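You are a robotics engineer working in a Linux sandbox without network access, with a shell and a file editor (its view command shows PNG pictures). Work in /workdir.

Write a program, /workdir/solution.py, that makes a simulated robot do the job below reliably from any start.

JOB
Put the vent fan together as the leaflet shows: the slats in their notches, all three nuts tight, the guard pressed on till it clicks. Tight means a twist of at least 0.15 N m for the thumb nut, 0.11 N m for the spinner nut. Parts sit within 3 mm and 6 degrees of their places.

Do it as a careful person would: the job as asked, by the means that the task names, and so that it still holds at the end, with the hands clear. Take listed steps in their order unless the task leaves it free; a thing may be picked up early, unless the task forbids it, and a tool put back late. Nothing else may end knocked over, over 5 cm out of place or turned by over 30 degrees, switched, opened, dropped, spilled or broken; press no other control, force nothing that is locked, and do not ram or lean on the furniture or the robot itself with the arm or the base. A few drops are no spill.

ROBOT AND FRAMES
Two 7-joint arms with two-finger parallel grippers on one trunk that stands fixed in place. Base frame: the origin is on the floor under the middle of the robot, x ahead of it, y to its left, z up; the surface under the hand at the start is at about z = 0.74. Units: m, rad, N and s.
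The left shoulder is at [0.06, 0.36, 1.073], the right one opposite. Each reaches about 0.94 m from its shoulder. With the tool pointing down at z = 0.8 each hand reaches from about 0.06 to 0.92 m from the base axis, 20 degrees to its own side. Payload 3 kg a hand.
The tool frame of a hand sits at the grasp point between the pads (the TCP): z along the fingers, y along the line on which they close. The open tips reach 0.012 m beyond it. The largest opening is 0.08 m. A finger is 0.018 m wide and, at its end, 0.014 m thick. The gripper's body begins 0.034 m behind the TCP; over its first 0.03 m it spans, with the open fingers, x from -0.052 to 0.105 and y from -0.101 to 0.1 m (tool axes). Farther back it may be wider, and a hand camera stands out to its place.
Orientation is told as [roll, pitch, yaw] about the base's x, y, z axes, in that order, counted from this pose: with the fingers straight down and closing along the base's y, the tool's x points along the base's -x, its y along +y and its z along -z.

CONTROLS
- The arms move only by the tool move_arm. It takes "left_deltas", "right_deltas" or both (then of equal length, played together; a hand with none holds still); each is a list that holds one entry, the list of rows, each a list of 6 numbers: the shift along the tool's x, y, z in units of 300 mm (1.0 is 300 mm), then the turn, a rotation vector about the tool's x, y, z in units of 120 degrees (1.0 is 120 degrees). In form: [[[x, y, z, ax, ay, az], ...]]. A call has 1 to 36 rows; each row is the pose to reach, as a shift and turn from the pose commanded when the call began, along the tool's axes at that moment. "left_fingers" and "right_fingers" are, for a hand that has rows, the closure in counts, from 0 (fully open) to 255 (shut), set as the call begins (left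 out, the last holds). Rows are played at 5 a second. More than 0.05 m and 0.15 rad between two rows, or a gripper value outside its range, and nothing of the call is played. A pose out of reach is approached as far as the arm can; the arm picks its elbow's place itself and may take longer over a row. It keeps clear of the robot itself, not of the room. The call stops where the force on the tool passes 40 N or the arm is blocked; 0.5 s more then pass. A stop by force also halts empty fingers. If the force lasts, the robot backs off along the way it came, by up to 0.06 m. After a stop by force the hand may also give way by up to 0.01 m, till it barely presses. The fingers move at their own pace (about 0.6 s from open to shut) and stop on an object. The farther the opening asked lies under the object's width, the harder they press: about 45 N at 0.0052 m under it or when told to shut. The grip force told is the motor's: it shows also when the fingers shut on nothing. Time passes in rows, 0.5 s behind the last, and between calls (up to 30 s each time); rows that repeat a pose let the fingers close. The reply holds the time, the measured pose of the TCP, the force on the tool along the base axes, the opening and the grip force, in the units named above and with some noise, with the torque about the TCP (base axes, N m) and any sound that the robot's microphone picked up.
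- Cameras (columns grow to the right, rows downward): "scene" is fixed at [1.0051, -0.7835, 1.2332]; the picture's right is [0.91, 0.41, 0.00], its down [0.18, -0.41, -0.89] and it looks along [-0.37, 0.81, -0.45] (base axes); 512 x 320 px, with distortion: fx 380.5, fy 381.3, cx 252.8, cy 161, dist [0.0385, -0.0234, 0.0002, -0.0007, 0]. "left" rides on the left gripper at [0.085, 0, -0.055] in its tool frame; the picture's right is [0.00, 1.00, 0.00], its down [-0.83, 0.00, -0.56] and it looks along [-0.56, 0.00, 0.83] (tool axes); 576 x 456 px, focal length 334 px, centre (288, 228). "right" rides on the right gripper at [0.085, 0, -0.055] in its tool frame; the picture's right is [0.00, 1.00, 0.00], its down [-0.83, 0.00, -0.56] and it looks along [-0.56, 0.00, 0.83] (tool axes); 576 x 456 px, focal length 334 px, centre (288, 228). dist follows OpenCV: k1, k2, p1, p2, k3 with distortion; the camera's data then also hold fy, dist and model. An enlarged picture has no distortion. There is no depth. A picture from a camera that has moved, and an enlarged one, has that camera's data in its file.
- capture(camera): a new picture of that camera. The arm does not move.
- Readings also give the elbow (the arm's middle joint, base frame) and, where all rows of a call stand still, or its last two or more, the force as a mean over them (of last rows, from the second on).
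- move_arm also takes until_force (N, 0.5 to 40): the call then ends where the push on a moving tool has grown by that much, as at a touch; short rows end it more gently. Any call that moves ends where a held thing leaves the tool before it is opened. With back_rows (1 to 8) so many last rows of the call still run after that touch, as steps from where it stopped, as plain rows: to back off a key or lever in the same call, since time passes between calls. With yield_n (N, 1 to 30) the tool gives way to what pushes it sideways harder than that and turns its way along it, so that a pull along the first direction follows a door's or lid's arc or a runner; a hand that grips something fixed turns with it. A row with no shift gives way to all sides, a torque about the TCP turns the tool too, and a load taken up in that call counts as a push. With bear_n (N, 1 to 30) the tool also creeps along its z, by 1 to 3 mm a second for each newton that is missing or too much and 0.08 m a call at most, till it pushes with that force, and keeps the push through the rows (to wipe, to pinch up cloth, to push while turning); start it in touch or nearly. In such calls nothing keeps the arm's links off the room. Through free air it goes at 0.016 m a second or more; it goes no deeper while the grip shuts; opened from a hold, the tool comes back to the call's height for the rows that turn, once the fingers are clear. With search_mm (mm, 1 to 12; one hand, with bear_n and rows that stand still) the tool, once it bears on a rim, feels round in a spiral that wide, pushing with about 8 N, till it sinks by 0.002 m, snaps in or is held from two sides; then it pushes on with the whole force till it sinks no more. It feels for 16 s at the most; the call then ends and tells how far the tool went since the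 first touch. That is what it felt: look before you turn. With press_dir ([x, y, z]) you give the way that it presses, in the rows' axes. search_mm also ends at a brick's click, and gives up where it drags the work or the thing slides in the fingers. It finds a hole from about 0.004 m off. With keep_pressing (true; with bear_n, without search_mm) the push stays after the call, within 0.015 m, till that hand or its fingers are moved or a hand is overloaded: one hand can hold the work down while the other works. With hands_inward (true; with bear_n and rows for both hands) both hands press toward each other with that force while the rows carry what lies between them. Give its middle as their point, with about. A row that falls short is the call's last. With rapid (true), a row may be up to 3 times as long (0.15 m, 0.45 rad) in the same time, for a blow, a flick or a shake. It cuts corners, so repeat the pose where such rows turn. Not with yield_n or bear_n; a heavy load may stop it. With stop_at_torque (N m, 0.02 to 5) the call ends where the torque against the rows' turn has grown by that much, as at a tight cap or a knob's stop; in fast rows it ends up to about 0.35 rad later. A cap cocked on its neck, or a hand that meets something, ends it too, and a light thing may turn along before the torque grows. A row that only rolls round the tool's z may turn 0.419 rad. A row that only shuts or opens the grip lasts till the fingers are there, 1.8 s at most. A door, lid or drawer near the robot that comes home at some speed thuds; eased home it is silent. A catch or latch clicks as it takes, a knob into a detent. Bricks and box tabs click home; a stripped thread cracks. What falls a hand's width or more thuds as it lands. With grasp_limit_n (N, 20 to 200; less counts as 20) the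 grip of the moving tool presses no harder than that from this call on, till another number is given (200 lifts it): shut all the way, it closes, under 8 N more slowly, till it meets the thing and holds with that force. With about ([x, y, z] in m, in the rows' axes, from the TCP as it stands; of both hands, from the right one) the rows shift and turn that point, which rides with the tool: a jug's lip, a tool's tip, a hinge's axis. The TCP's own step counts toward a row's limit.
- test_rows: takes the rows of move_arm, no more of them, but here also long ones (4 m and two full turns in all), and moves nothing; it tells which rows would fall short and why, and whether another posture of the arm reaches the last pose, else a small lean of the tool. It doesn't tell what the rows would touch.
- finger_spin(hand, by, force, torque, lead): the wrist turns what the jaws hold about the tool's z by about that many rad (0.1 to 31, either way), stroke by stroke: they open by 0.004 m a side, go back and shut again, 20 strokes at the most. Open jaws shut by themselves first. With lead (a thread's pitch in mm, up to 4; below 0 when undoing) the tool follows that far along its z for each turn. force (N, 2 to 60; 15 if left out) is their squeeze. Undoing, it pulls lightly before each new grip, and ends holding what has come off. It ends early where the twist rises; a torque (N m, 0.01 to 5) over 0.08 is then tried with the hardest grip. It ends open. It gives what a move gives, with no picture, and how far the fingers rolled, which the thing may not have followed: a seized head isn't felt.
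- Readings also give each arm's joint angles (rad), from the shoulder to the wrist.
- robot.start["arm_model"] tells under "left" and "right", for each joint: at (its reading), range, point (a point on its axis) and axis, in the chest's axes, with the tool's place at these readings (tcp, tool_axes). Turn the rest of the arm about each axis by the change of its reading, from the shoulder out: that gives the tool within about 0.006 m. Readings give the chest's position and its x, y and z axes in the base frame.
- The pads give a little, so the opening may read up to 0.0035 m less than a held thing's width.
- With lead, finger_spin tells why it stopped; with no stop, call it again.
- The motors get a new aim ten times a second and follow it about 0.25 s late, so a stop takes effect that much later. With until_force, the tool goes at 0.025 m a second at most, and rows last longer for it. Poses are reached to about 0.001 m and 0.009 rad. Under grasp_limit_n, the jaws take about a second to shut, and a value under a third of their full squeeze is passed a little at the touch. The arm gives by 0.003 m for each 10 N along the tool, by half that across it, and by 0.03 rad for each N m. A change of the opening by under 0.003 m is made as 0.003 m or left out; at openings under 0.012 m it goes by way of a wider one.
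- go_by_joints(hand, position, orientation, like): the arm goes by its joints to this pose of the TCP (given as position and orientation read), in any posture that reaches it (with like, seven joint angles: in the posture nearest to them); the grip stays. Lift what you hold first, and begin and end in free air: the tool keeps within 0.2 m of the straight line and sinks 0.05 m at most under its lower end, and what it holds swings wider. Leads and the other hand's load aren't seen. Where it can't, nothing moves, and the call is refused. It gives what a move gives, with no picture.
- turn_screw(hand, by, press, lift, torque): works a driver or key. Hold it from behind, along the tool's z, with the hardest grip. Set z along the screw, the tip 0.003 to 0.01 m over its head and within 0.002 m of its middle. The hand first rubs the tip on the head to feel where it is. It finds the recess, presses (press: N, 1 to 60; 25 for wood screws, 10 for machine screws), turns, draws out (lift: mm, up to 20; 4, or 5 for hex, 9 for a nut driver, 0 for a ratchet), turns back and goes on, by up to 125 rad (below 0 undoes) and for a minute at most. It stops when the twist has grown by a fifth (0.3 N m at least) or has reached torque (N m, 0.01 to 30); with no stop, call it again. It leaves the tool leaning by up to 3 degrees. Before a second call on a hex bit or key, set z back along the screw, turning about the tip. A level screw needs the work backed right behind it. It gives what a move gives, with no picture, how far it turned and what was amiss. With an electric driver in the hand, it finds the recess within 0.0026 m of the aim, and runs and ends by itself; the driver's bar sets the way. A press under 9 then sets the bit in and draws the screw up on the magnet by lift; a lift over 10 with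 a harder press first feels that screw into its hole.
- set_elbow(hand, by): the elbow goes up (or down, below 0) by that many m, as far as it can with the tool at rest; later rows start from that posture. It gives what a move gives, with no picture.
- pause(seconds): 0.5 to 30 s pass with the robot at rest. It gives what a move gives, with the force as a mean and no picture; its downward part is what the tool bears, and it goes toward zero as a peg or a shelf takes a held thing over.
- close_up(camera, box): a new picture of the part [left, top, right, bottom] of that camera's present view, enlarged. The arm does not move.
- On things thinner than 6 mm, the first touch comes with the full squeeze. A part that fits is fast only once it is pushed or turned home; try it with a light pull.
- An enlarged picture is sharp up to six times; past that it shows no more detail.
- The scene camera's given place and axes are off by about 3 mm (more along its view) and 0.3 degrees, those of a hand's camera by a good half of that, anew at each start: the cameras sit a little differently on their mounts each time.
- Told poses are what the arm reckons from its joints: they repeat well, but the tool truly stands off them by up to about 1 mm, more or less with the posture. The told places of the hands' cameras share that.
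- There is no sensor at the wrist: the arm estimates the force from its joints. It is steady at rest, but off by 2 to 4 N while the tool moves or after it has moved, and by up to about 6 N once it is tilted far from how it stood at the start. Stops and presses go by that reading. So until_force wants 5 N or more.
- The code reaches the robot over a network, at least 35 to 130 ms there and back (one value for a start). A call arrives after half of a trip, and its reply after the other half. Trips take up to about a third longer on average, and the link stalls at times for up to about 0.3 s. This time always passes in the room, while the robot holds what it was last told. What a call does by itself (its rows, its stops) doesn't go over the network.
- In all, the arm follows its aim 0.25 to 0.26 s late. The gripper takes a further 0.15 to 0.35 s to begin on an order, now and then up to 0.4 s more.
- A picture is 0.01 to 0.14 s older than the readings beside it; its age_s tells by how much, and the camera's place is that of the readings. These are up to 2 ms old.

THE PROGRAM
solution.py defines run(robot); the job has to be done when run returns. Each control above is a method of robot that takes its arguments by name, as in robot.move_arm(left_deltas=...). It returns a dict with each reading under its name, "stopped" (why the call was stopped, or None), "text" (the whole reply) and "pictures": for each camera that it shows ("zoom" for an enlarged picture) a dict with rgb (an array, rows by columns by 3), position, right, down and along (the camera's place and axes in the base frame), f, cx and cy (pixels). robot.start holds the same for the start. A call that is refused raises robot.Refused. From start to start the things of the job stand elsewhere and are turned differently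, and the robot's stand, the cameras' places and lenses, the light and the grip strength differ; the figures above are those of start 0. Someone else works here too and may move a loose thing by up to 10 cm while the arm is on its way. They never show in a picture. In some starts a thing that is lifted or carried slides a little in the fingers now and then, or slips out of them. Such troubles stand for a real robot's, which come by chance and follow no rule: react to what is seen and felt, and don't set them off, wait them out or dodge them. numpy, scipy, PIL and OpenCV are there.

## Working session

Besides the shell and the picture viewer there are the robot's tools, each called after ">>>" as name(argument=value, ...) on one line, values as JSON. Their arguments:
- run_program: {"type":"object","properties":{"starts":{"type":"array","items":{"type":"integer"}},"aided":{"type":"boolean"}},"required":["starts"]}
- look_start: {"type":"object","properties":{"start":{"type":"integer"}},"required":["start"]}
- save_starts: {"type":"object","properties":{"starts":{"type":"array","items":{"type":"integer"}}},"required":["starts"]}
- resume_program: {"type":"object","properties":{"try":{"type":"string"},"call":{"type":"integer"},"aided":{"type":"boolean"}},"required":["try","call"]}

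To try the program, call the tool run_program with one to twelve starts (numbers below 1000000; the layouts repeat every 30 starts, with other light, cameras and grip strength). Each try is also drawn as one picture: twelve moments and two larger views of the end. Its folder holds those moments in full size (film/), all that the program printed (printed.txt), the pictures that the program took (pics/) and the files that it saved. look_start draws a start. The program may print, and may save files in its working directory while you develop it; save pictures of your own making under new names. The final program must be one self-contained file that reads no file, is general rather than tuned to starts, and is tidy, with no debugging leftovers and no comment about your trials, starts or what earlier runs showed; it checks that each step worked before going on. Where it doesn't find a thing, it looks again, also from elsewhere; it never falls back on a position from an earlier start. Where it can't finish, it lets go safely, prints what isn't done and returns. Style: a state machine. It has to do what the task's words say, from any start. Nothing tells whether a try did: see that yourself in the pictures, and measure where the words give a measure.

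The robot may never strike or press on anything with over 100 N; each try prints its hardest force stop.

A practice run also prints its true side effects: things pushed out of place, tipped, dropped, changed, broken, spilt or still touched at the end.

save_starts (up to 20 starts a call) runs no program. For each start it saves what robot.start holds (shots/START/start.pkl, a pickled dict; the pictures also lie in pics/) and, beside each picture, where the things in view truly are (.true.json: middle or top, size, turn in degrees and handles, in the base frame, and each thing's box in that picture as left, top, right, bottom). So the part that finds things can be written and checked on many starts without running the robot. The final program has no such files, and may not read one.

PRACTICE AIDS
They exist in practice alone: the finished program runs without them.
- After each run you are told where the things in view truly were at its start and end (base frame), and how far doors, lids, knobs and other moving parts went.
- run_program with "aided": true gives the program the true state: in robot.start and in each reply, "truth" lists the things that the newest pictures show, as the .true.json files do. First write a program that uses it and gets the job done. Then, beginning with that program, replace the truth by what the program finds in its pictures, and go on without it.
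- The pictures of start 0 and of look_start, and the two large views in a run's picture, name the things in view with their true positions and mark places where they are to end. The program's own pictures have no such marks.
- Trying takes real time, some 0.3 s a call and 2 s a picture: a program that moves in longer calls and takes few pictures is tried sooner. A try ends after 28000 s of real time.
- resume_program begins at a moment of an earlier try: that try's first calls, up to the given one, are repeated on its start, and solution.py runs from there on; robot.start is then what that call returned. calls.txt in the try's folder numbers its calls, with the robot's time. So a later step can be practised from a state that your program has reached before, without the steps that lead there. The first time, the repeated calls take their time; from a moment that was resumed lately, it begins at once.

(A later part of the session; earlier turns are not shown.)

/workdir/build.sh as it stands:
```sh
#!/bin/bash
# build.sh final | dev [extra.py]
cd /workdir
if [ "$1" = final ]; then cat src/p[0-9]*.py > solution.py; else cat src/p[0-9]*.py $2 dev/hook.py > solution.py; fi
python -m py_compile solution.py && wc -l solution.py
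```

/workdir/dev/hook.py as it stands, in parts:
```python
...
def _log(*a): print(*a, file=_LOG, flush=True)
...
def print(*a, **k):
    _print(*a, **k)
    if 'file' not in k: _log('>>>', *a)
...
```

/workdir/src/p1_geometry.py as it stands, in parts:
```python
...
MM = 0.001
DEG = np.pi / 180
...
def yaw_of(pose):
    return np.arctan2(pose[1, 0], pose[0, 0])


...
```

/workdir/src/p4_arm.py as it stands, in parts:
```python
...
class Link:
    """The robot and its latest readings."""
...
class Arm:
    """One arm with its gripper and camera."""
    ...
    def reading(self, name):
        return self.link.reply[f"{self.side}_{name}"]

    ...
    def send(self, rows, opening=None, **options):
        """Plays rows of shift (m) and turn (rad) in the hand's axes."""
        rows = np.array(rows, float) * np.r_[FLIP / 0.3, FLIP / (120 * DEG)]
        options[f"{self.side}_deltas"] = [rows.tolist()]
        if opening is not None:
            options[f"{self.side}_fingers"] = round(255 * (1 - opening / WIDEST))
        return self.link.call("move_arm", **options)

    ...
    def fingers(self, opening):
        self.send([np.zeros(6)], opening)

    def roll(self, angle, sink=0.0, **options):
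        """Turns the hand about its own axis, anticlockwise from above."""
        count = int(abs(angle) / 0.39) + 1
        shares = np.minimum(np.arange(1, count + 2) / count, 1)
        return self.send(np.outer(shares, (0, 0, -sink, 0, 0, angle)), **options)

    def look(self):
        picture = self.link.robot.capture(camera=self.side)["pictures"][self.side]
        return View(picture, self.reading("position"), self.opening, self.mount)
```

View /workdir/pics/a.png

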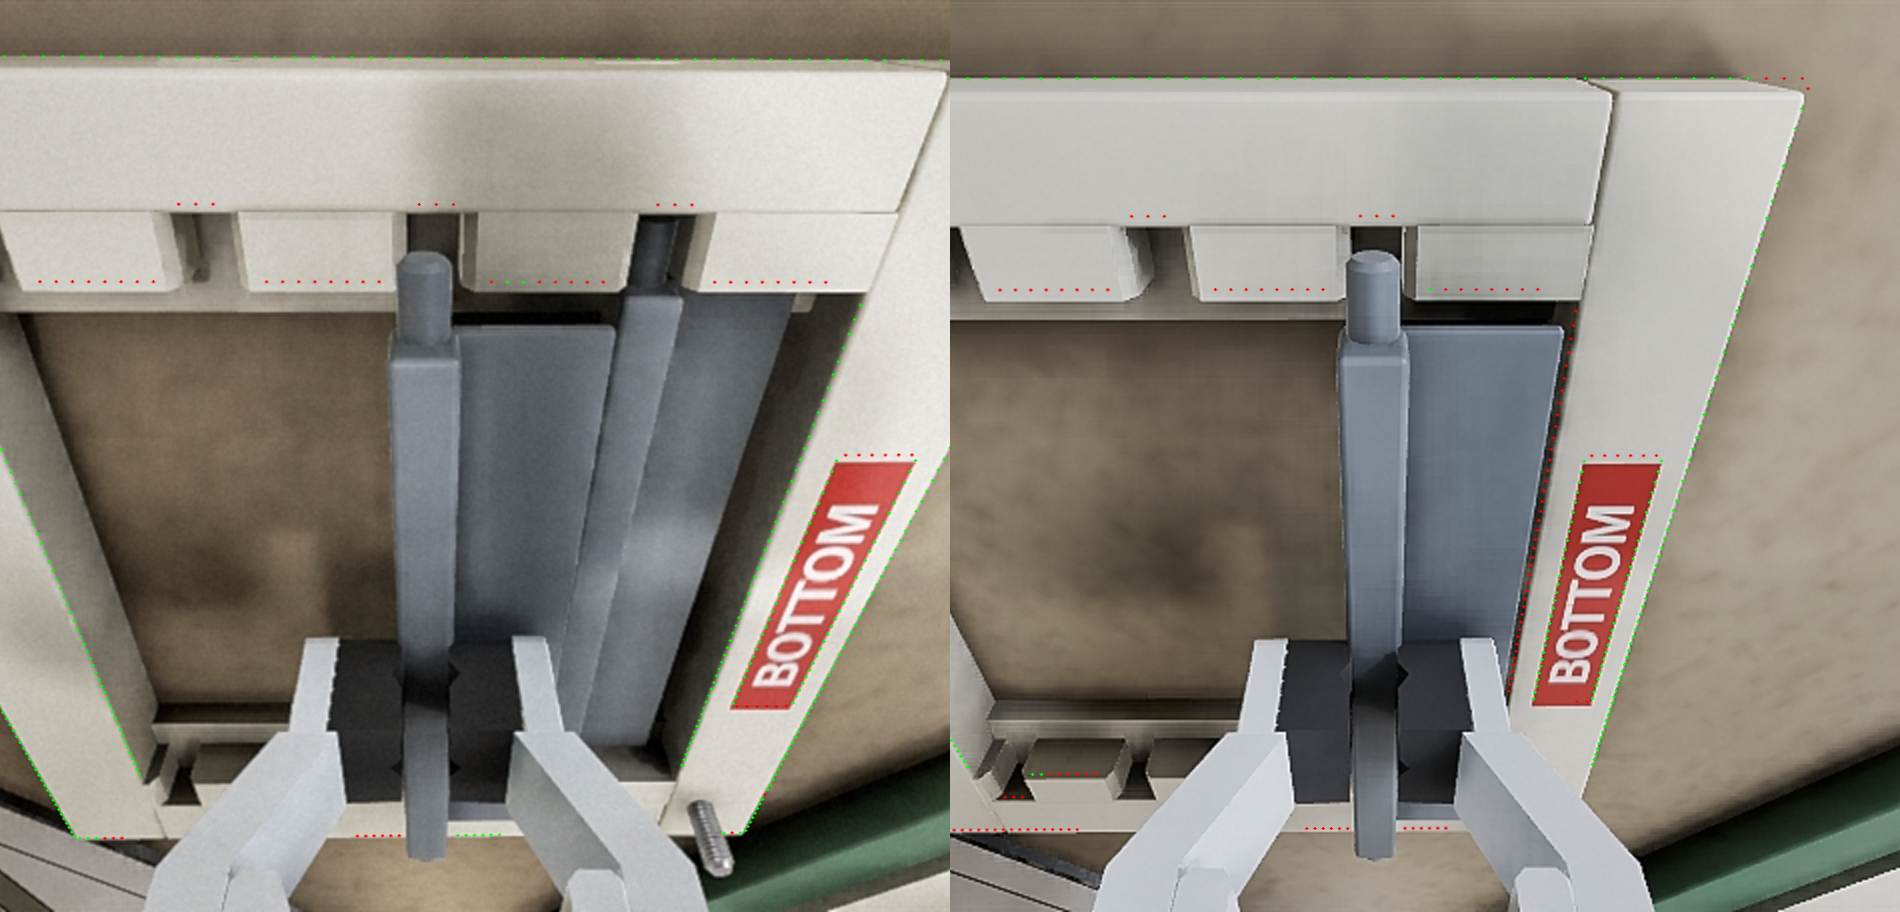

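```bash
cd /workdir && L=runs/021_start1/log.txt; a=$(grep -n "== housing" $L | head -1 | cut -d: -f1); sed -n "$a,\$p" $L | sed 's/move_a //; s/ ey=[-0-9.]*//; s/the force on the tool changed.*/force/' | cut -c1-170 | head -105
```

```text
== housing
#159 L t=222.9 n=13  p=[557.4, 420.3, 1029.9] o=[0.1, 0.0, -0.1] F=[0.0, -0.2, 2.0] Tz=0.07 op=12.7 g=0.1 
#160 R t=226.5 n=14  p=[612.6, 18.6, 979.9] o=[0.0, 0.0, 0.1] F=[1.4, -1.2, 0.9] Tz=0.07 op=80.0 g=0.0 
#161 PIC 42 {'camera': 'right'}
   fit FRAME v=[42] 661.4 18.5 740.6 -0.0 0.0 -45.0 q=0.98 moved=[-0.9 -0.3  0.3]
   fit FRAME v=[42] 661.4 18.5 740.6 -0.0 0.0 -45.0 q=0.98 moved=[-0.  0.  0.]
#162 R t=229.2 n=9  p=[636.9, -242.5, 1030.0] o=[0.0, 0.0, 0.0] F=[-0.6, -2.0, 1.0] Tz=-0.17 op=80.0 g=0.1 
#163 PIC 43 {'camera': 'right'}
   find HOUSING v=43 [641.9 -244.7 744.1 -0.0 0.0 0.0 q=0.96]
   fit HOLES v=[43] 641.8 -244.6 744.1 -0.0 0.0 0.0 q=1.00 moved=[-0.  0.  0.]
   fit HOLES v=[43] 641.9 -244.7 744.1 0.0 0.0 90.0 q=0.00 moved=[0. 0. 0.]
#164 R t=234.0 n=14 {'right_fingers': 96} p=[642.8, -244.5, 937.7] o=[0.3, 0.1, 89.8] F=[-0.5, -1.9, 1.3] Tz=0.16 op=50.0 g=0.2 
#165 PIC 44 {'camera': 'right'}
   fit HOUSING v=[44] 642.2 -245.2 744.3 -0.0 0.0 0.0 q=0.91 moved=[ 0.3 -0.5  0.2]
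#166 R t=235.5 n=4  p=[642.5, -245.2, 838.4] o=[-0.4, 0.0, 90.2] F=[-0.6, -1.0, 2.4] Tz=0.08 op=50.0 g=0.1 
#167 PIC 45 {'camera': 'right'}
   fit HOUSING v=[45] 641.9 -245.1 744.7 -0.0 0.0 -0.0 q=0.91 moved=[-0.3  0.1  0.4]
   fit HOUSING v=[44, 45] 642.0 -245.1 744.7 -0.0 0.0 -0.0 q=0.85 moved=[-0.2  0.   0.4]
#168 R t=236.7 n=2  p=[641.8, -244.6, 838.7] o=[0.0, -0.3, 89.7] F=[-0.5, -0.6, 0.7] Tz=0.03 op=50.0 g=0.1 
#169 R t=237.7 n=2  p=[642.2, -245.0, 838.8] o=[0.3, 0.1, 90.2] F=[0.1, -1.2, 1.6] Tz=-0.09 op=50.0 g=0.0 
#170 R t=241.1 n=14 {'until_force': 7} p=[642.1, -245.8, 785.9] o=[-0.2, 0.1, 89.9] F=[-1.4, -0.6, 2.1] Tz=0.1 op=50.0 g=0.1 
#171 R t=242.8 n=1 {'right_fingers': 255} p=[642.0, -246.0, 785.6] o=[-0.3, 0.2, 89.9] F=[-0.9, -0.9, 1.1] Tz=0.1 op=41.5 g=38.3 
#172 PIC 46 {'camera': 'right'}
   fit HOUSING v=[46] 642.0 -244.9 744.7 -0.0 0.0 -0.0 q=0.88 moved=[-0.2  0.2  0. ]
#173 R t=245.8 n=11  p=[660.5, 18.3, 817.6] o=[0.0, -0.1, 45.2] F=[-0.1, -0.3, -3.1] Tz=-0.05 op=41.5 g=38.3 
      TRUTH motor housing [0.661, 0.019, 0.812] 45.0 0 [0.775, 0.849]
#174 PIC 47 {'camera': 'right'}
      TRUTH motor housing [0.661, 0.019, 0.812] 45.0 0 [0.776, 0.849]
   fit HOUSING v=[47] 661.3 19.3 776.7 0.3 0.3 -44.7 q=0.90 moved=[ 0.1 -0.   0. ]
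   fit HOUSING v=[47] 661.3 19.2 776.7 0.0 0.3 -44.7 q=0.95 moved=[ 0.  -0.1  0. ]
#175 R t=247.0 n=2  p=[661.1, 17.7, 814.6] o=[-0.6, 0.4, 44.7] F=[-0.8, 0.2, -2.3] Tz=0.09 op=41.5 g=37.9 
      TRUTH motor housing [0.662, 0.018, 0.809] 45.0 0 [0.772, 0.846]
#176 R t=248.0 n=2  p=[661.2, 17.6, 814.4] o=[-0.1, 0.4, 45.2] F=[-1.4, -0.2, -1.8] Tz=0.01 op=41.5 g=38.2 
      TRUTH motor housing [0.662, 0.018, 0.809] 45.0 0 [0.772, 0.845]
#177 R t=249.0 n=2  p=[660.4, 18.2, 815.2] o=[-0.5, -0.1, 44.7] F=[-0.6, -0.9, -2.0] Tz=0.0 op=41.5 g=37.7 
      TRUTH motor housing [0.661, 0.019, 0.81] 45.0 0 [0.773, 0.846]
#178 R t=250.0 n=2  p=[661.1, 17.7, 814.1] o=[-0.2, 0.2, 45.1] F=[-0.6, -0.8, -2.4] Tz=-0.04 op=41.5 g=38.0 
      TRUTH motor housing [0.662, 0.018, 0.808] 45.0 0 [0.772, 0.844]
#179 R t=251.6 n=5 {'until_force': 7} p=[660.6, 17.1, 797.6] o=[-0.3, 0.2, 45.1] F=[-1.4, -1.3, -0.1] Tz=0.37 op=41.5 g=38.2 
      TRUTH louvre slat [0.671, 0.01, 0.751] 45.0 0 [0.746, 0.755]
      TRUTH louvre slat [0.632, 0.048, 0.751] 45.0 0 [0.746, 0.755]
      TRUTH motor housing [0.661, 0.018, 0.792] 45.0 0 [0.756, 0.828]
#180 R t=252.6 n=2  p=[660.4, 17.1, 797.6] o=[-0.2, 0.2, 45.1] F=[-1.1, -1.7, -2.7] Tz=0.3 op=41.5 g=37.7 
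#181 R t=254.1 n=1 {'right_fingers': 96} p=[660.4, 17.1, 797.6] o=[-0.2, 0.2, 45.1] F=[-0.4, -1.7, 0.1] Tz=0.29 op=49.5 g=0.1 
== place_nut
#182 R t=256.9 n=11  p=[610.6, 19.2, 979.5] o=[-0.2, 0.1, 0.0] F=[1.2, 0.6, 1.9] Tz=-0.02 op=49.5 g=0.1 
#183 PIC 48 {'camera': 'right'}
   fit CASE v=[48] 661.1 18.1 740.3 -0.0 0.0 -44.9 q=0.92 moved=[-0.3 -0.5 -0.3]
   fit CASE v=[48] 661.1 18.1 740.3 -0.0 0.0 -44.9 q=0.91 moved=[ 0.  0. -0.]
#184 R t=259.4 n=9  p=[638.1, -242.1, 1030.1] o=[0.0, 0.0, 0.0] F=[-1.0, 0.3, 0.5] Tz=-0.07 op=49.5 g=0.1 
#185 PIC 49 {'camera': 'right'}
   find NUT v=49 [775.3 -320.2 744.0 0.0 0.0 0.0 q=0.96] [775.4 -250.0 744.0 -0.0 0.0 -0.0 q=0.95] [617.3 -62.8 744.0 -0.0 0.0 -0.0 q=0.51]
#186 R t=263.4 n=15 {'right_fingers': 140} p=[775.4, -249.3, 882.4] o=[0.1, -0.1, 89.9] F=[-1.4, -0.3, 2.3] Tz=-0.05 op=36.5 g=0.0 
#187 PIC 50 {'camera': 'right'}
   fit NUT v=[50] 775.2 -249.8 744.0 -0.0 0.0 -0.0 q=0.93 moved=[-0.2  0.2  0. ]
#188 R t=265.0 n=4  p=[776.2, -250.8, 783.8] o=[0.0, -0.1, 89.9] F=[0.8, -1.0, 1.3] Tz=-0.09 op=36.5 g=0.1 
      TRUTH filter head [0.95, -0.37, 0.449] 90.0 0 [0.426, 0.473]
#189 PIC 51 {'camera': 'right'}
   fit NUT v=[51] 775.4 -249.8 744.4 -0.0 0.0 -0.0 q=0.89 moved=[0.2 0.  0.4]
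   fit NUT v=[50, 51] 775.3 -250.1 744.6 -0.0 0.0 -0.0 q=0.90 moved=[ 0.1 -0.3  0.6]
#190 R t=266.1 n=2  p=[774.9, -249.4, 783.7] o=[-0.4, 0.2, 89.9] F=[-0.2, -1.0, 3.0] Tz=0.08 op=36.5 g=0.0 
#191 R t=267.1 n=2  p=[775.9, -250.2, 782.6] o=[0.0, -0.1, 90.4] F=[1.3, -0.2, 1.4] Tz=-0.01 op=36.5 g=0.0 
#192 R t=268.1 n=2  p=[774.9, -249.3, 783.8] o=[0.0, -0.1, 89.9] F=[1.3, -1.2, 1.4] Tz=-0.09 op=36.5 g=0.2 
#193 R t=269.1 n=2  p=[775.2, -251.0, 783.9] o=[0.0, -0.1, 89.9] F=[1.8, -1.2, 1.1] Tz=-0.04 op=36.5 g=0.3 
#194 R t=270.7 n=5 {'until_force': 7} p=[775.6, -249.6, 764.6] o=[0.3, 0.3, 89.9] F=[0.2, -0.8, 2.4] Tz=0.12 op=36.5 g=0.0 
#195 R t=271.9 n=1 {'right_fingers': 255} p=[775.4, -249.6, 764.6] o=[0.3, 0.3, 89.9] F=[-0.1, -0.9, 2.7] Tz=0.13 op=22.0 g=38.2 
      TRUTH thumb nut [0.775, -0.25, 0.753] 90.0 0 [0.744, 0.761]
#196 PIC 52 {'camera': 'right'}
   fit NUT v=[52] 775.4 -249.3 744.6 0.0 0.0 -0.0 q=0.92 moved=[ 0.1  0.7 -0. ]
#197 R t=274.4 n=9  p=[660.5, -75.4, 808.4] o=[0.2, 0.4, 60.4] F=[0.0, -0.3, 1.8] Tz=0.02 op=22.0 g=38.2 
      TRUTH thumb nut [0.661, -0.076, 0.796] 61.0 0 [0.788, 0.805]
#198 PIC 53 {'camera': 'right'}
   fit NUT v=[53] 660.7 -75.2 788.4 -0.1 -0.1 -29.5 q=0.90 moved=[ 0.1  0.  -0. ]
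   fit NUT v=[53] 660.7 -74.9 788.2 -1.8 0.2 -29.5 q=0.90 moved=[ 0.1  0.3 -0.2]
#199 R t=277.2 n=10  p=[661.0, -76.2, 807.9] o=[0.0, 0.3, 119.8] F=[-0.1, -0.9, 2.1] Tz=0.0 op=22.0 g=37.9 
      TRUTH thumb nut [0.661, -0.076, 0.796] 120.0 0 [0.787, 0.804]
#200 PIC 54 {'camera': 'right'}
   fit NUT v=[54] 661.0 -75.9 787.9 -0.0 -0.3 29.9 q=0.97 moved=[ 0.  0. -0.]
   fit NUT v=[54] 661.0 -75.8 787.9 -1.6 -0.7 29.9 q=0.89 moved=[ 0.1  0.1 -0.1]
   fit BARE_STUD v=[53, 54] 661.8 -75.6 760.3 0.0 -0.0 -44.9 q=0.90 moved=[ 0.6 -0.3  0. ]
#201 R t=278.5 n=2  p=[662.0, -76.1, 795.0] o=[0.3, 0.2, 120.2] F=[1.7, -1.6, 1.8] Tz=-0.12 op=22.0 g=38.3 
      TRUTH thumb nut [0.662, -0.076, 0.783] 120.0 0 [0.774, 0.791]
#202 R t=279.4 n=2  p=[662.1, -76.1, 793.9] o=[0.3, 0.2, 120.2] F=[0.2, 0.5, 1.7] Tz=-0.1 op=22.0 g=38.4 
      TRUTH thumb nut [0.662, -0.076, 0.782] 120.0 0 [0.773, 0.79]
#203 R t=280.4 n=2  p=[662.2, -76.1, 794.0] o=[0.3, 0.2, 120.2] F=[0.2, 0.4, 1.6] Tz=-0.09 op=22.0 g=38.0 
#204 R t=282.0 n=3 {'until_force': 7} p=[662.3, -75.4, 786.6] o=[0.2, 0.2, 119.7] F=[-0.8, -1.1, 3.0] Tz=0.0 op=22.0 g=37.9 ["stopped in row 3 (right hand): force
      TRUTH louvre slat [0.672, 0.009, 0.751] 45.0 0 [0.746, 0.755]
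      TRUTH thumb nut [0.662, -0.075, 0.774] 120.0 0 [0.766, 0.783]
#205 R t=283.1 n=2  p=[662.3, -75.4, 786.6] o=[0.2, 0.2, 119.7] F=[-1.0, -1.2, 2.9] Tz=0.0 op=22.0 g=37.9 
#206 R t=284.4 n=4  p=[662.1, -75.5, 786.4] o=[0.1, 0.3, 59.8] F=[-0.1, -1.1, -0.5] Tz=-0.1 op=22.0 g=37.4 
      TRUTH thumb nut [0.662, -0.075, 0.774] 60.0 0 [0.766, 0.783]
#207 R t=285.6 n=1 {'right_fingers': 156} p=[661.9, -75.1, 787.5] o=[-0.4, 0.4, 59.8] F=[-0.4, 0.4, 1.3] Tz=-0.18 op=31.0 g=0.1 
      TRUTH louvre slat [0.671, 0.009, 0.751] 45.0 0 [0.746, 0.755]
== screw_nut
== block
#208 L t=289.6 n=17 {'left_fingers': 169} p=[661.2, 149.4, 799.6] o=[0.0, -0.2, -90.0] F=[-0.6, 0.6, 0.5] Tz=-0.01 op=26.7 g=0.1 
#209 L t=290.8 n=3  p=[660.6, 130.4, 781.6] o=[-0.1, -0.2, -90.0] F=[-1.0, 0.8, 0.5] Tz=-0.08 op=26.7 g=0.1 
#210 L t=291.8 n=2  p=[660.5, 130.3, 781.5] o=[0.2, 0.2, -90.0] F=[-0.4, 0.8, 0.2] Tz=-0.06 op=26.7 g=0.1 
#211 L t=292.8 n=2  p=[661.1, 130.1, 781.2] o=[0.0, -0.2, -89.5] F=[0.1, 1.8, 0.1] Tz=0.03 op=26.7 g=0.1 
#212 L t=294.6 n=6 {'until_force': 7} p=[661.6, 130.0, 758.9] o=[-0.1, -0.2, -90.0] F=[0.3, 2.0, 2.4] Tz=0.06 op=26.7 g=0.0 
#213 R t=296.0 n=4  p=[661.6, -75.0, 787.1] o=[0.1, 0.5, 119.8] F=[1.2, -0.1, 1.9] Tz=-0.15 op=31.0 g=0.1 
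#214 R t=297.2 n=1 {'right_fingers': 255} p=[661.5, -74.9, 787.1] o=[0.1, 0.5, 119.7] F=[1.1, -0.2, 2.0] Tz=-0.14 op=22.0 g=37.9 
#215 R t=298.6 n=4  p=[661.7, -75.0, 787.0] o=[-0.1, 0.5, 59.6] F=[0.0, -0.1, 0.0] Tz=-0.08 op=22.0 g=37.8 
      TRUTH louvre frame [0.661, 0.018, 0.755] 45.0 0 [0.74, 0.77]
      TRUTH louvre slat [0.69, -0.012, 0.751] 45.0 0 [0.746, 0.755]
```

```bash
cd /workdir && cat > dev/strokes.py <<'E'
import re,sys
L=open(f'/workdir/runs/{sys.argv[1]}/log.txt').read().split('\n')
state=None; out=[]; last={}
for i,l in enumerate(L):
    if l.startswith('== ') and l[3:] not in('block',): 
        if out: print(state,'\n  '+'\n  '.join(' | '.join(out[k:k+3]) for k in range(0,len(out),3))); out=[]
        state=l[3:]
    m=re.match(r'\s+TRUTH (thumb nut|spinner nut|louvre frame|fan wheel) \[(.*?)\] (\S+) (\S+) \[(.*?),',l)
    if m: last[m[1]]=(m[2],m[3],m[5])
    if state in('screw_nut','spinner') and l.startswith('#') and ' R t=' in l and "fingers" not in l and float(re.search(r' g=(\S+)',l)[1])>10:
        for l2 in L[i+1:i+14]:
            if l2.startswith('#'): break
            m=re.match(r'\s+TRUTH (thumb nut|spinner nut|louvre frame|fan wheel) \[(.*?)\] (\S+) (\S+) \[(.*?),',l2)
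            if m: last[m[1]]=(m[2],m[3],m[5])
        p=re.search(r'p=\[(.*?)\] o=\[(.*?)\] F=\[(.*?)\] Tz=(\S+)',l); k='thumb nut' if state=='screw_nut' else 'spinner nut'
        op=re.search(r'op=(\S+)',l)[1]
        out.append(f"{l.split()[0]} z{p[1].split(', ')[2]} Fz{p[3].split(', ')[2]} T{p[4]} op{op} n{last.get(k,'---')[1]},{last.get(k,'---')[2]} f{last['louvre frame'][1]}"+(' STOP' if 'stopped' in l else '')+(' HEARD' if 'heard' in l else ''))
E
python dev/strokes.py 021_start1; grep -c heard runs/021_start*/log.txt; grep heard runs/021_start*/log.txt | cut -c1-260
```

```text
screw_nut 
  #215 z787.0 Fz0.0 T-0.08 op22.0 n0.0,0.766 f45.0 | #220 z786.3 Fz1.6 T-0.14 op22.0 n-60.0,0.765 f45.0 | #224 z786.7 Fz2.2 T0.01 op22.0 n-121.0,0.765 f45.0
  #228 z786.1 Fz2.3 T0.08 op22.0 n179.0,0.765 f45.0 | #232 z785.9 Fz1.4 T-0.05 op22.0 n119.0,0.765 f45.0 | #236 z786.2 Fz0.7 T-0.15 op22.0 n59.0,0.765 f45.0
  #240 z785.3 Fz2.7 T0.07 op22.0 n0.0,0.765 f45.0 | #245 z785.0 Fz1.1 T0.08 op22.0 n-60.0,0.764 f45.0 | #249 z785.4 Fz1.6 T-0.07 op22.0 n-120.0,0.764 f45.0
  #253 z784.6 Fz1.0 T-0.06 op22.0 n179.0,0.764 f45.0 | #257 z785.0 Fz2.0 T-0.08 op22.0 n119.0,0.764 f44.0 | #261 z784.7 Fz1.3 T-0.13 op22.0 n59.0,0.764 f45.0
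  #265 z783.9 Fz1.5 T-0.03 op22.0 n-1.0,0.764 f45.0 | #270 z784.7 Fz0.3 T-0.12 op22.0 n-61.0,0.763 f44.0 | #274 z784.1 Fz1.6 T0.09 op22.0 n-121.0,0.763 f44.0
  #278 z783.9 Fz0.3 T-0.01 op22.0 n179.0,0.763 f44.0 | #282 z783.6 Fz0.2 T0.2 op22.0 n119.0,0.763 f44.0 | #286 z783.5 Fz1.8 T0.03 op22.0 n59.0,0.763 f44.0
  #290 z783.2 Fz3.0 T0.08 op22.0 n-1.0,0.763 f44.0 | #295 z783.3 Fz1.8 T0.05 op22.0 n-61.0,0.762 f44.0 | #299 z782.9 Fz1.2 T-0.01 op22.0 n-121.0,0.762 f44.0
  #303 z782.8 Fz0.8 T-0.05 op22.0 n179.0,0.762 f44.0 | #307 z782.5 Fz1.7 T-0.09 op22.0 n120.0,0.762 f44.0 | #311 z782.3 Fz2.6 T0.04 op22.0 n60.0,0.762 f44.0
  #315 z782.3 Fz1.3 T0.08 op22.0 n0.0,0.762 f44.0 | #320 z781.3 Fz-0.5 T-0.08 op22.0 n-60.0,0.761 f44.0 | #324 z781.4 Fz1.4 T0.07 op22.0 n-120.0,0.761 f44.0
  #328 z781.6 Fz1.4 T-0.06 op22.0 n179.0,0.761 f44.0 | #332 z781.3 Fz3.0 T0.08 op22.0 n119.0,0.761 f44.0 | #336 z781.1 Fz2.2 T-0.07 op22.0 n58.0,0.761 f44.0
  #340 z781.2 Fz1.8 T0.2 op22.0 n-2.0,0.761 f44.0 | #345 z780.7 Fz1.8 T-0.07 op22.0 n-62.0,0.76 f44.0 | #349 z780.7 Fz0.6 T0.06 op22.0 n-121.0,0.76 f44.0
  #353 z780.9 Fz0.9 T0.09 op22.0 n179.0,0.76 f44.0 | #357 z780.9 Fz-0.2 T0.04 op22.0 n119.0,0.76 f44.0 | #362 z780.8 Fz2.2 T0.25 op22.0 n89.0,0.76 f44.0
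  #367 z781.0 Fz2.7 T0.17 op22.0 n88.0,0.76 f44.0 | #372 z781.2 Fz2.3 T0.39 op22.0 n87.0,0.76 f43.0 | #377 z781.2 Fz2.4 T0.23 op21.5 n76.0,0.76 f43.0
  #382 z780.9 Fz1.3 T0.03 op21.5 n75.0,0.76 f43.0
screw_nut 
  #433 z787.0 Fz1.0 T-0.02 op22.0 n-1.0,0.766 f-134.0 | #438 z787.2 Fz1.9 T-0.04 op22.0 n-103.0,0.76 f-135.0 | #442 z786.9 Fz1.4 T0.02 op22.0 n-104.0,0.76 f-135.0
  #446 z786.6 Fz-0.5 T0.0 op22.0 n178.0,0.765 f-135.0 | #450 z786.6 Fz2.6 T0.17 op22.0 n118.0,0.765 f-135.0 | #454 z786.4 Fz1.9 T0.07 op22.0 n58.0,0.765 f-135.0
  #458 z786.1 Fz1.1 T-0.09 op22.0 n-104.0,0.76 f-135.0 | #463 z785.6 Fz-0.4 T-0.02 op22.0 n-62.0,0.765 f-135.0 | #467 z785.4 Fz1.3 T0.16 op22.0 n-122.0,0.764 f-135.0
  #471 z785.1 Fz1.6 T0.06 op22.0 n178.0,0.764 f-135.0 | #475 z784.8 Fz1.8 T-0.17 op22.0 n118.0,0.764 f-135.0 | #479 z784.7 Fz1.3 T-0.01 op22.0 n58.0,0.764 f-135.0
  #483 z785.0 Fz2.2 T-0.03 op22.0 n-2.0,0.764 f-135.0 | #488 z784.6 Fz0.9 T0.1 op22.0 n-62.0,0.764 f-135.0 | #492 z784.2 Fz0.0 T-0.01 op22.0 n-122.0,0.763 f-135.0
  #496 z783.6 Fz2.6 T-0.15 op22.0 n177.0,0.763 f-135.0 | #500 z784.2 Fz1.9 T-0.06 op22.0 n118.0,0.763 f-135.0 | #504 z783.4 Fz0.8 T-0.12 op22.0 n57.0,0.763 f-135.0
  #508 z783.2 Fz0.3 T-0.01 op22.0 n-3.0,0.763 f-135.0 | #513 z783.4 Fz1.0 T-0.02 op22.0 n-63.0,0.763 f-135.0 | #517 z783.2 Fz3.0 T0.01 op22.0 n-123.0,0.762 f-135.0
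  #521 z782.8 Fz2.1 T0.01 op22.0 n177.0,0.762 f-135.0 | #525 z782.6 Fz0.8 T0.02 op22.0 n-104.0,0.76 f-135.0 | #529 z782.9 Fz1.8 T0.03 op22.0 n57.0,0.762 f-135.0
  #533 z782.1 Fz3.0 T0.09 op22.0 n-3.0,0.762 f-136.0 | #538 z782.1 Fz1.5 T-0.11 op22.0 n-63.0,0.762 f-135.0 | #542 z781.6 Fz1.1 T-0.14 op22.0 n-123.0,0.761 f-135.0
  #546 z781.3 Fz1.0 T0.02 op22.0 n176.0,0.761 f-135.0 | #550 z781.6 Fz-0.1 T-0.08 op22.0 n-104.0,0.76 f-136.0 | #554 z781.3 Fz1.0 T0.19 op22.0 n56.0,0.761 f-136.0
  #558 z781.1 Fz1.8 T-0.05 op22.0 n-4.0,0.761 f-136.0 | #563 z781.4 Fz1.3 T0.04 op22.0 n-64.0,0.761 f-136.0 | #567 z781.0 Fz1.2 T-0.15 op22.0 n-125.0,0.76 f-136.0
  #571 z781.1 Fz2.1 T0.19 op22.0 n175.0,0.76 f-136.0 | #575 z780.9 Fz0.4 T0.01 op22.0 n-105.0,0.76 f-136.0 | #580 z781.7 Fz1.3 T0.29 op21.7 n-105.0,0.76 f-137.0
  #585 z781.0 Fz1.1 T0.16 op22.0 n-106.0,0.76 f-137.0 | #590 z781.2 Fz0.4 T0.28 op22.0 n-106.0,0.76 f-138.0 | #595 z781.4 Fz2.2 T0.33 op22.0 n54.0,0.76 f-138.0
  #600 z781.4 Fz-0.1 T0.35 op21.7 n52.0,0.76 f-138.0
spinner 
  #649 z892.2 Fz2.3 T0.16 op22.0 n169.0,0.874 f-138.0 | #651 z857.0 Fz0.8 T0.17 op22.0 n170.0,0.839 f-138.0 | #653 z850.9 Fz1.2 T0.15 op22.0 n170.0,0.833 f-138.0
  #654 z850.1 Fz-0.1 T0.08 op22.0 n170.0,0.832 f-138.0 | #655 z850.1 Fz-0.1 T0.08 op22.0 n170.0,0.832 f-138.0 | #656 z851.3 Fz0.4 T0.1 op22.0 n170.0,0.833 f-138.0
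  #657 z841.8 Fz4.0 T0.31 op22.0 n172.0,0.824 f-138.0 | #658 z841.8 Fz3.1 T0.31 op22.0 n172.0,0.824 f-138.0 | #659 z841.1 Fz3.6 T0.22 op22.0 n-8.0,0.824 f-138.0
  #664 z839.9 Fz1.4 T0.21 op22.0 n172.0,0.823 f-139.0 | #669 z839.4 Fz1.2 T-0.03 op22.0 n-8.0,0.823 f-140.0 | #674 z838.8 Fz1.8 T0.14 op22.0 n173.0,0.822 f-141.0
  #679 z838.6 Fz0.9 T-0.02 op22.0 n-7.0,0.822 f-141.0 | #684 z838.0 Fz0.4 T0.16 op22.0 n174.0,0.821 f-142.0 | #689 z836.9 Fz0.7 T0.02 op22.0 n-6.0,0.821 f-142.0
  #694 z836.7 Fz0.9 T0.11 op22.0 n175.0,0.82 f-143.0 | #699 z836.4 Fz1.8 T0.15 op22.0 n-5.0,0.82 f-145.0 | #704 z835.4 Fz0.4 T0.1 op22.0 n176.0,0.819 f-147.0
  #709 z835.5 Fz0.2 T0.1 op22.0 n-4.0,0.819 f-147.0 | #714 z834.9 Fz1.5 T-0.04 op22.0 n177.0,0.818 f-149.0
runs/021_start0/log.txt:1
runs/021_start1/log.txt:1
runs/021_start3/log.txt:1
runs/021_start4/log.txt:0
runs/021_start0/log.txt:#891 move_a L t=1202.2 n=15 {'bear_n': 25} p=[610.4, -29.2, 858.3] o=[-0.3, -0.2, 0.1] F=[-8.2, 6.8, 26.2] Tz=0.13 ey=0.22 op=30.5 g=44.4 ['heard: snap']
runs/021_start1/log.txt:#746 move_a L t=1009.3 n=15 {'bear_n': 25} p=[666.7, 14.5, 857.1] o=[-0.1, -0.5, 0.0] F=[-5.7, 2.5, 24.5] Tz=-0.02 ey=0.23 op=30.7 g=38.0 ['heard: snap']
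runs/021_start3/log.txt:#726 move_a L t=1004.6 n=15 {'bear_n': 25} p=[547.1, 17.7, 857.2] o=[-0.1, -0.4, 0.3] F=[-9.1, 5.1, 26.3] Tz=0.13 ey=0.25 op=30.8 g=31.4 ['heard: snap']
```

```bash
cd /workdir && cat > dev/twist.py <<'E'
import re,sys,numpy as np
L=[l for l in open(f'/workdir/runs/{sys.argv[1]}/log.txt').read().split('\n') if l.startswith('== ') or (l.startswith('#') and ' R t=' in l)]
state=None; out=[]
T=lambda l: float(re.search(r'Tz=(\S+)',l)[1]); G=lambda l: float(re.search(r' g=(\S+)',l)[1]); Y=lambda l: float(re.search(r'o=\[.*?, .*?, (.*?)\]',l)[1])
for a,b in zip(L,L[1:]):
    if a.startswith('== '):
        if a[3:]!='block':
            if out: print(state,' '.join(out)); out=[]
            state=a[3:]
        continue
    if state in('screw_nut','spinner') and b.startswith('#') and G(a)>10 and G(b)<5: out.append(f'{T(a)-T(b):.2f}/{Y(a)-Y(b):.1f}')
E
for s in 0 1 3; do python dev/twist.py 021_start$s; done
```

```text
screw_nut -0.02/0.0 0.00/0.0 -0.03/0.0 -0.04/-0.1 0.01/0.0 -0.03/-0.1 -0.02/0.0 -0.14/-0.1 0.01/0.0 -0.02/0.0 0.02/-0.1 -0.10/0.0 -0.02/-0.1 -0.02/0.0 -0.01/0.0 -0.08/0.0 0.02/0.4 -0.03/0.0 -0.01/0.0 -0.07/-0.1 -0.02/0.0 -0.02/0.0 0.01/0.1 -0.02/0.0 -0.03/-0.1 0.11/-0.1 -0.01/0.0 0.02/0.0 -0.01/0.0 -0.01/-0.1 0.11/0.1 0.01/0.1 -0.03/0.0 0.02/0.0 0.06/0.0 0.30/0.6 0.26/0.5 0.39/0.6 0.41/0.3 0.29/0.6
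screw_nut -0.03/0.0 -0.02/0.0 0.01/-0.1 -0.02/-0.1 -0.03/-0.1 -0.02/-0.1 -0.03/-0.1 -0.02/-0.1 0.05/0.1 -0.02/0.0 -0.02/-0.1 -0.01/0.0 0.01/0.0 0.03/0.0 -0.02/0.0 -0.03/0.1 -0.01/0.0 -0.02/-0.1 0.00/0.0 -0.05/-0.1 0.06/-0.1 -0.03/-0.1 -0.01/0.0 0.00/0.0 -0.02/0.0 -0.02/0.0 -0.03/0.0 -0.01/0.0 -0.03/-0.1 0.02/0.0 0.00/-0.1 -0.03/0.0 0.02/0.0 0.00/-0.1 0.14/0.0 0.31/0.5 0.29/0.6 0.44/0.0 0.31/0.5 0.16/0.5
spinner -0.02/0.0 -0.02/0.0 -0.01/0.0 -0.02/-0.1 -0.02/0.0 -0.03/-0.1 -0.02/0.0 0.00/0.0 -0.02/0.0 -0.02/0.0 0.00/0.0 0.03/0.0 0.01/0.0
screw_nut -0.08/0.0 -0.04/0.0 -0.02/0.0 0.09/0.0 -0.24/0.0 0.04/0.0 -0.02/-0.1 0.07/-0.1 -0.05/0.0 0.01/0.0 -0.02/0.0 0.02/0.0 -0.04/0.0 -0.03/-0.1 -0.02/-0.1 -0.05/0.0 0.14/-0.1 -0.02/-0.1 -0.02/-0.1 0.06/0.0 -0.02/0.0 -0.03/0.0 -0.01/0.0 -0.02/0.0 -0.02/0.0 -0.05/0.0 -0.02/0.0 -0.02/0.0 -0.02/0.0 -0.04/0.0 0.02/0.0 -0.02/0.0 -0.02/-0.1 0.09/-0.1 0.02/0.0 0.22/0.1 0.19/0.0 0.23/0.6 0.13/-0.1 0.16/0.0
screw_nut -0.03/0.0 -0.01/-0.1 -0.02/0.0 -0.17/-0.1 -0.01/0.0 0.00/0.0 -0.01/-0.1 0.02/0.0 -0.02/-0.1 -0.04/0.0 -0.02/-0.1 -0.02/0.0 0.02/-0.2 -0.02/0.0 -0.02/0.0 0.01/-0.5 -0.02/-0.1 -0.03/0.0 -0.02/0.0 -0.03/0.0 -0.03/-0.1 -0.02/0.0 -0.03/-0.1 -0.03/0.0 -0.02/0.0 -0.02/0.0 -0.01/0.0 0.01/-0.5 -0.03/0.0 -0.02/0.0 -0.02/-0.1 0.01/0.0 -0.02/-0.1 -0.02/-0.1 0.06/0.0 0.08/0.0 0.29/0.1 0.35/0.5 0.22/0.0 0.30/0.6
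spinner 0.01/0.2 -0.02/-0.1 -0.03/0.0 -0.02/0.0 -0.03/-0.1 -0.01/-0.1 0.01/0.0 -0.03/0.0 -0.02/-0.1 -0.08/0.0 -0.02/-0.1 -0.05/0.0 0.02/0.0
screw_nut -0.04/-0.1 -0.03/-0.1 -0.02/-0.1 -0.02/0.0 -0.01/0.0 -0.02/-0.1 -0.04/-0.1 0.00/0.0 -0.02/-0.1 0.00/0.0 0.00/-0.1 -0.01/0.0 -0.01/0.0 -0.05/0.0 -0.01/-0.1 0.02/0.2 0.01/0.0 -0.02/-0.1 -0.02/-0.1 -0.07/0.0 0.06/-0.1 0.01/-0.1 0.02/0.1 -0.01/-0.1 0.02/0.0 -0.06/-0.1 0.03/0.1 -0.04/-0.1 -0.01/0.0 -0.01/0.0 -0.13/0.0 -0.03/-0.1 0.03/0.0 -0.02/0.0 -0.05/0.0 0.14/0.1 0.06/0.4 -0.05/0.0 0.16/0.3 0.20/0.0
screw_nut -0.02/0.0 0.01/0.0 -0.01/-0.5 -0.01/0.0 -0.01/0.0 0.03/0.0 0.00/0.0 0.01/0.0 0.00/0.0 -0.02/0.0 0.00/-0.1 -0.03/-0.5 0.01/0.0 -0.03/0.0 -0.01/0.0 -0.01/0.0 -0.01/0.0 -0.01/-0.1 -0.01/0.0 0.04/0.0 -0.01/0.0 -0.03/-0.1 -0.02/0.0 -0.01/0.0 -0.02/-0.1 -0.02/0.0 -0.02/0.0 0.01/0.0 -0.01/-0.1 -0.01/0.0 0.10/0.0 -0.02/-0.1 -0.04/0.0 -0.02/0.0 0.11/0.0 -0.09/0.0 0.03/0.0 0.08/0.0 -0.02/0.0 0.10/0.0
spinner -0.02/0.0 -0.13/-0.1 -0.01/-0.1 -0.04/0.0 -0.02/0.0 -0.02/0.0 -0.02/-0.1 0.01/0.0 0.00/-0.1 -0.01/-0.1 -0.02/0.0 0.03/0.1 0.00/0.0
```

```bash
cd /workdir && python dev/strokes.py 021_start3 | grep -v "^spinner" | sed -n '12,15p;27,30p'; python dev/strokes.py 021_start0 | sed -n '12,15p;27,30p'; grep -n "TRUTH thumb nut" runs/021_start3/log.txt | tail -12
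```

```text
  #313 z780.4 Fz0.6 T-0.26 op21.9 n5.0,0.761 f44.0 | #318 z780.6 Fz0.2 T-0.07 op21.9 n-55.0,0.76 f44.0 | #322 z780.8 Fz-0.4 T-0.11 op21.9 n-115.0,0.76 f44.0
  #326 z781.1 Fz1.8 T-0.36 op21.9 n-175.0,0.76 f44.0 | #330 z781.0 Fz1.0 T-0.17 op21.9 n125.0,0.76 f44.0 | #335 z781.0 Fz0.3 T-0.02 op22.1 n93.0,0.76 f43.0
  #340 z780.6 Fz0.4 T-0.01 op22.1 n91.0,0.76 f43.0 | #345 z781.0 Fz1.4 T-0.25 op22.1 n91.0,0.76 f42.0 | #350 z781.0 Fz0.9 T0.13 op22.1 n90.0,0.76 f43.0
  #355 z781.2 Fz1.9 T0.22 op22.1 n90.0,0.76 f43.0
  #533 z778.2 Fz0.5 T-0.06 op21.8 n11.0,0.761 f-136.0 | #538 z778.5 Fz0.3 T-0.08 op21.8 n-49.0,0.76 f-136.0 | #542 z778.7 Fz0.3 T-0.18 op21.8 n-109.0,0.76 f-136.0
  #546 z778.7 Fz0.3 T-0.09 op21.8 n-169.0,0.76 f-136.0 | #550 z778.8 Fz1.6 T0.03 op21.8 n132.0,0.76 f-136.0 | #555 z778.2 Fz0.6 T-0.18 op21.8 n-89.0,0.76 f-138.0
  #560 z778.4 Fz0.3 T-0.2 op21.8 n-90.0,0.76 f-138.0 | #565 z778.4 Fz0.7 T-0.02 op21.8 n-90.0,0.76 f-138.0 | #570 z778.3 Fz1.0 T-0.23 op21.8 n99.0,0.76 f-138.0
  #575 z778.6 Fz0.1 T-0.03 op21.8 n-90.0,0.76 f-138.0
  #410 z779.9 Fz-0.7 T-0.04 op21.9 n1.0,0.761 f46.0 | #415 z780.8 Fz0.9 T-0.09 op21.9 n-60.0,0.76 f46.0 | #419 z780.4 Fz-0.9 T-0.11 op21.9 n-120.0,0.76 f46.0
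  #423 z780.4 Fz-1.4 T-0.01 op21.9 n-180.0,0.76 f46.0 | #427 z780.5 Fz1.2 T0.03 op21.9 n120.0,0.76 f45.0 | #432 z780.5 Fz1.4 T0.32 op21.6 n82.0,0.76 f44.0
  #437 z780.7 Fz0.1 T0.22 op21.6 n79.0,0.76 f45.0 | #442 z780.8 Fz0.4 T0.37 op21.6 n80.0,0.76 f45.0 | #447 z780.8 Fz0.7 T0.35 op21.6 n78.0,0.76 f45.0
  #452 z780.7 Fz-0.8 T0.22 op21.6 n78.0,0.76 f45.0
  #662 z781.0 Fz2.0 T-0.09 op21.9 n-7.0,0.761 f-137.0 | #667 z780.8 Fz-1.3 T-0.19 op21.9 n-67.0,0.76 f-137.0 | #671 z780.7 Fz-0.6 T-0.08 op21.9 n-127.0,0.76 f-137.0
  #675 z780.6 Fz-0.4 T-0.1 op21.9 n173.0,0.76 f-137.0 | #679 z780.4 Fz-0.3 T-0.03 op21.9 n-105.0,0.76 f-138.0 | #684 z780.7 Fz0.7 T0.19 op21.6 n-106.0,0.76 f-139.0
  #689 z780.9 Fz-0.2 T0.28 op21.6 n-106.0,0.76 f-139.0 | #694 z780.7 Fz1.8 T0.39 op21.6 n75.0,0.76 f-139.0 | #699 z780.5 Fz0.2 T0.17 op21.6 n-106.0,0.76 f-139.0
  #704 z780.7 Fz0.0 T0.06 op21.6 n74.0,0.76 f-139.0
1315:      TRUTH thumb nut [0.539, -0.076, 0.768] 98.0 0 [0.76, 0.777]
1329:      TRUTH thumb nut [0.54, -0.076, 0.768] 97.0 0 [0.76, 0.777]
1330:      TRUTH thumb nut [0.556, 0.11, 0.768] -92.0 0 [0.76, 0.777]
1343:      TRUTH thumb nut [0.538, -0.076, 0.768] 97.0 0 [0.76, 0.777]
1344:      TRUTH thumb nut [0.555, 0.11, 0.768] -92.0 0 [0.76, 0.777]
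1355:      TRUTH thumb nut [0.538, -0.075, 0.768] 97.0 0 [0.76, 0.777]
1364:      TRUTH thumb nut [0.555, 0.111, 0.768] -92.0 0 [0.76, 0.777]
1403:      TRUTH thumb nut [0.532, -0.074, 0.768] 93.0 0 [0.76, 0.777]
1404:      TRUTH thumb nut [0.562, 0.11, 0.768] -96.0 0 [0.76, 0.777]
1408:      TRUTH thumb nut [0.532, -0.075, 0.768] 93.0 0 [0.76, 0.777]
1414:      TRUTH thumb nut [0.562, 0.109, 0.768] -96.0 0 [0.76, 0.777]
1485:      TRUTH thumb nut [0.533, -0.075, 0.768] 93.0 0 [0.76, 0.777]
```

```bash
cd /workdir && cat > dev/x3.py <<'E'

def run(robot):
    link=Link(robot); arm=Arm(link,'right')
    def nut():
        t=link.reply.get('truth') or []
        n=[x for x in t if x['name']=='thumb nut' and x['centre'][1]<0]; f=[x for x in t if x['name']=='louvre frame']
        return (n[0]['yaw'] if n else None, f[0]['yaw'] if f else None)
    Tz=lambda: arm.reading('ft_torque')[2]
    arm.fingers(31*MM); arm.roll(60*DEG); arm.look()
    for k in range(20):
        arm.fingers(0); t0=Tz()
        arm.send([[0,0,0,0,0,-3*DEG]]); t1=Tz(); n1=nut(); y1=yaw_of(arm.pose)/DEG
        arm.fingers(31*MM); t2=Tz()
        _log('E',k,t0,t1,t2,round(t1-t2,2),n1,nut(),round(y1,1))
    for k in range(6):
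        arm.roll(60*DEG); arm.fingers(0); t0=Tz()
        arm.send([[0,0,0,0,0,-a*DEG] for a in (15,30,45,60)]); t1=Tz()
        arm.send([[0]*6]); t1b=Tz()
        arm.fingers(31*MM); t2=Tz()
        _log('E long',k,t0,t1,t1b,t2,round(t1-t2,2),nut())
    for k in range(3):
        arm.roll(60*DEG); arm.fingers(0); t0=Tz(); ts=[]
        for j in range(12): arm.send([[0,0,0,0,0,-5*DEG]]); ts.append(Tz())
        arm.fingers(31*MM); t2=Tz()
        _log('E steps',k,t0,ts,t2,round(np.mean(ts),2),nut())
    for k in range(2):
        arm.roll(60*DEG); ts=[]
        for j in range(12): arm.send([[0,0,0,0,0,-5*DEG]]); ts.append(Tz())
        _log('E free',k,ts,round(np.mean(ts),2),nut())
    arm.roll(30*DEG)
    for tq in (0.1,0.16,0.2,0.3):
        r=robot.finger_spin(hand='right',by=-0.5,torque=tq,lead=1); link.reply=r
        _log('E spin',tq,[l[:200] for l in r['text'].split('\n') if not l.startswith(('left_', 'right_', 'chest', 'time_s', 'truth'))],nut(),yaw_of(arm.pose)/DEG)
E
./build.sh dev dev/x3.py
```

```text
1219 solution.py
```

>>> resume_program(try="021_start3", call=550, aided=true)

```text
start 3: the program ran to its end; ended at 974 s after 169 calls; force stops 0; side effects: vf frame is still touched; vf housing is still touched; picture: runs/024_start3/film.png
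truly, at the start (base frame, m): louvre frame middle [0.536, -0.001, 0.755], turned -5.0 degrees; louvre slat middle [0.664, 0.211, 0.749], turned 178.0 degrees; louvre slat middle [0.666, 0.266, 0.749], turned 178.0 degrees; louvre slat middle [0.667, 0.321, 0.749], turned 178.0 degrees; louvre slat middle [0.669, 0.376, 0.749], turned 178.0 degrees; motor housing middle [0.533, -0.255, 0.78], turned 93.0 degrees; fan wheel middle [0.52, 0.365, 0.755], turned 88.0 degrees; thumb nut middle [0.669, -0.323, 0.752], turned 93.0 degrees; thumb nut middle [0.666, -0.253, 0.752], turned 93.0 degrees; spinner nut middle [0.662, -0.178, 0.753], turned 93.0 degrees; finger guard middle [0.517, 0.237, 0.765], turned 88.0 degrees; slat tray middle [0.598, 0.295, 0.747], turned 88.0 degrees; fan housing tray middle [0.581, -0.253, 0.747], turned 93.0 degrees; fan leaflet middle [0.315, 0.056, 0.873], turned 90.0 degrees
truly, at the end (base frame, m): louvre frame middle [0.542, 0.016, 0.755], turned -133.0 degrees; louvre slat middle [0.512, 0.044, 0.751], turned -133.0 degrees; louvre slat middle [0.532, 0.025, 0.751], turned -133.0 degrees; louvre slat middle [0.553, 0.005, 0.751], turned -132.0 degrees; louvre slat middle [0.574, -0.014, 0.751], turned -132.0 degrees; motor housing middle [0.543, 0.016, 0.792], turned -133.0 degrees; fan wheel middle [0.52, 0.365, 0.755], turned 88.0 degrees; thumb nut middle [0.546, -0.078, 0.768], turned 99.0 degrees; thumb nut middle [0.539, 0.109, 0.768], turned -84.0 degrees; spinner nut middle [0.662, -0.178, 0.753], turned 93.0 degrees; finger guard middle [0.517, 0.237, 0.765], turned 88.0 degrees; slat tray middle [0.598, 0.295, 0.747], turned 88.0 degrees; fan housing tray middle [0.581, -0.253, 0.747], turned 93.0 degrees; fan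 leaflet middle [0.315, 0.056, 0.873], turned 90.0 degrees
```

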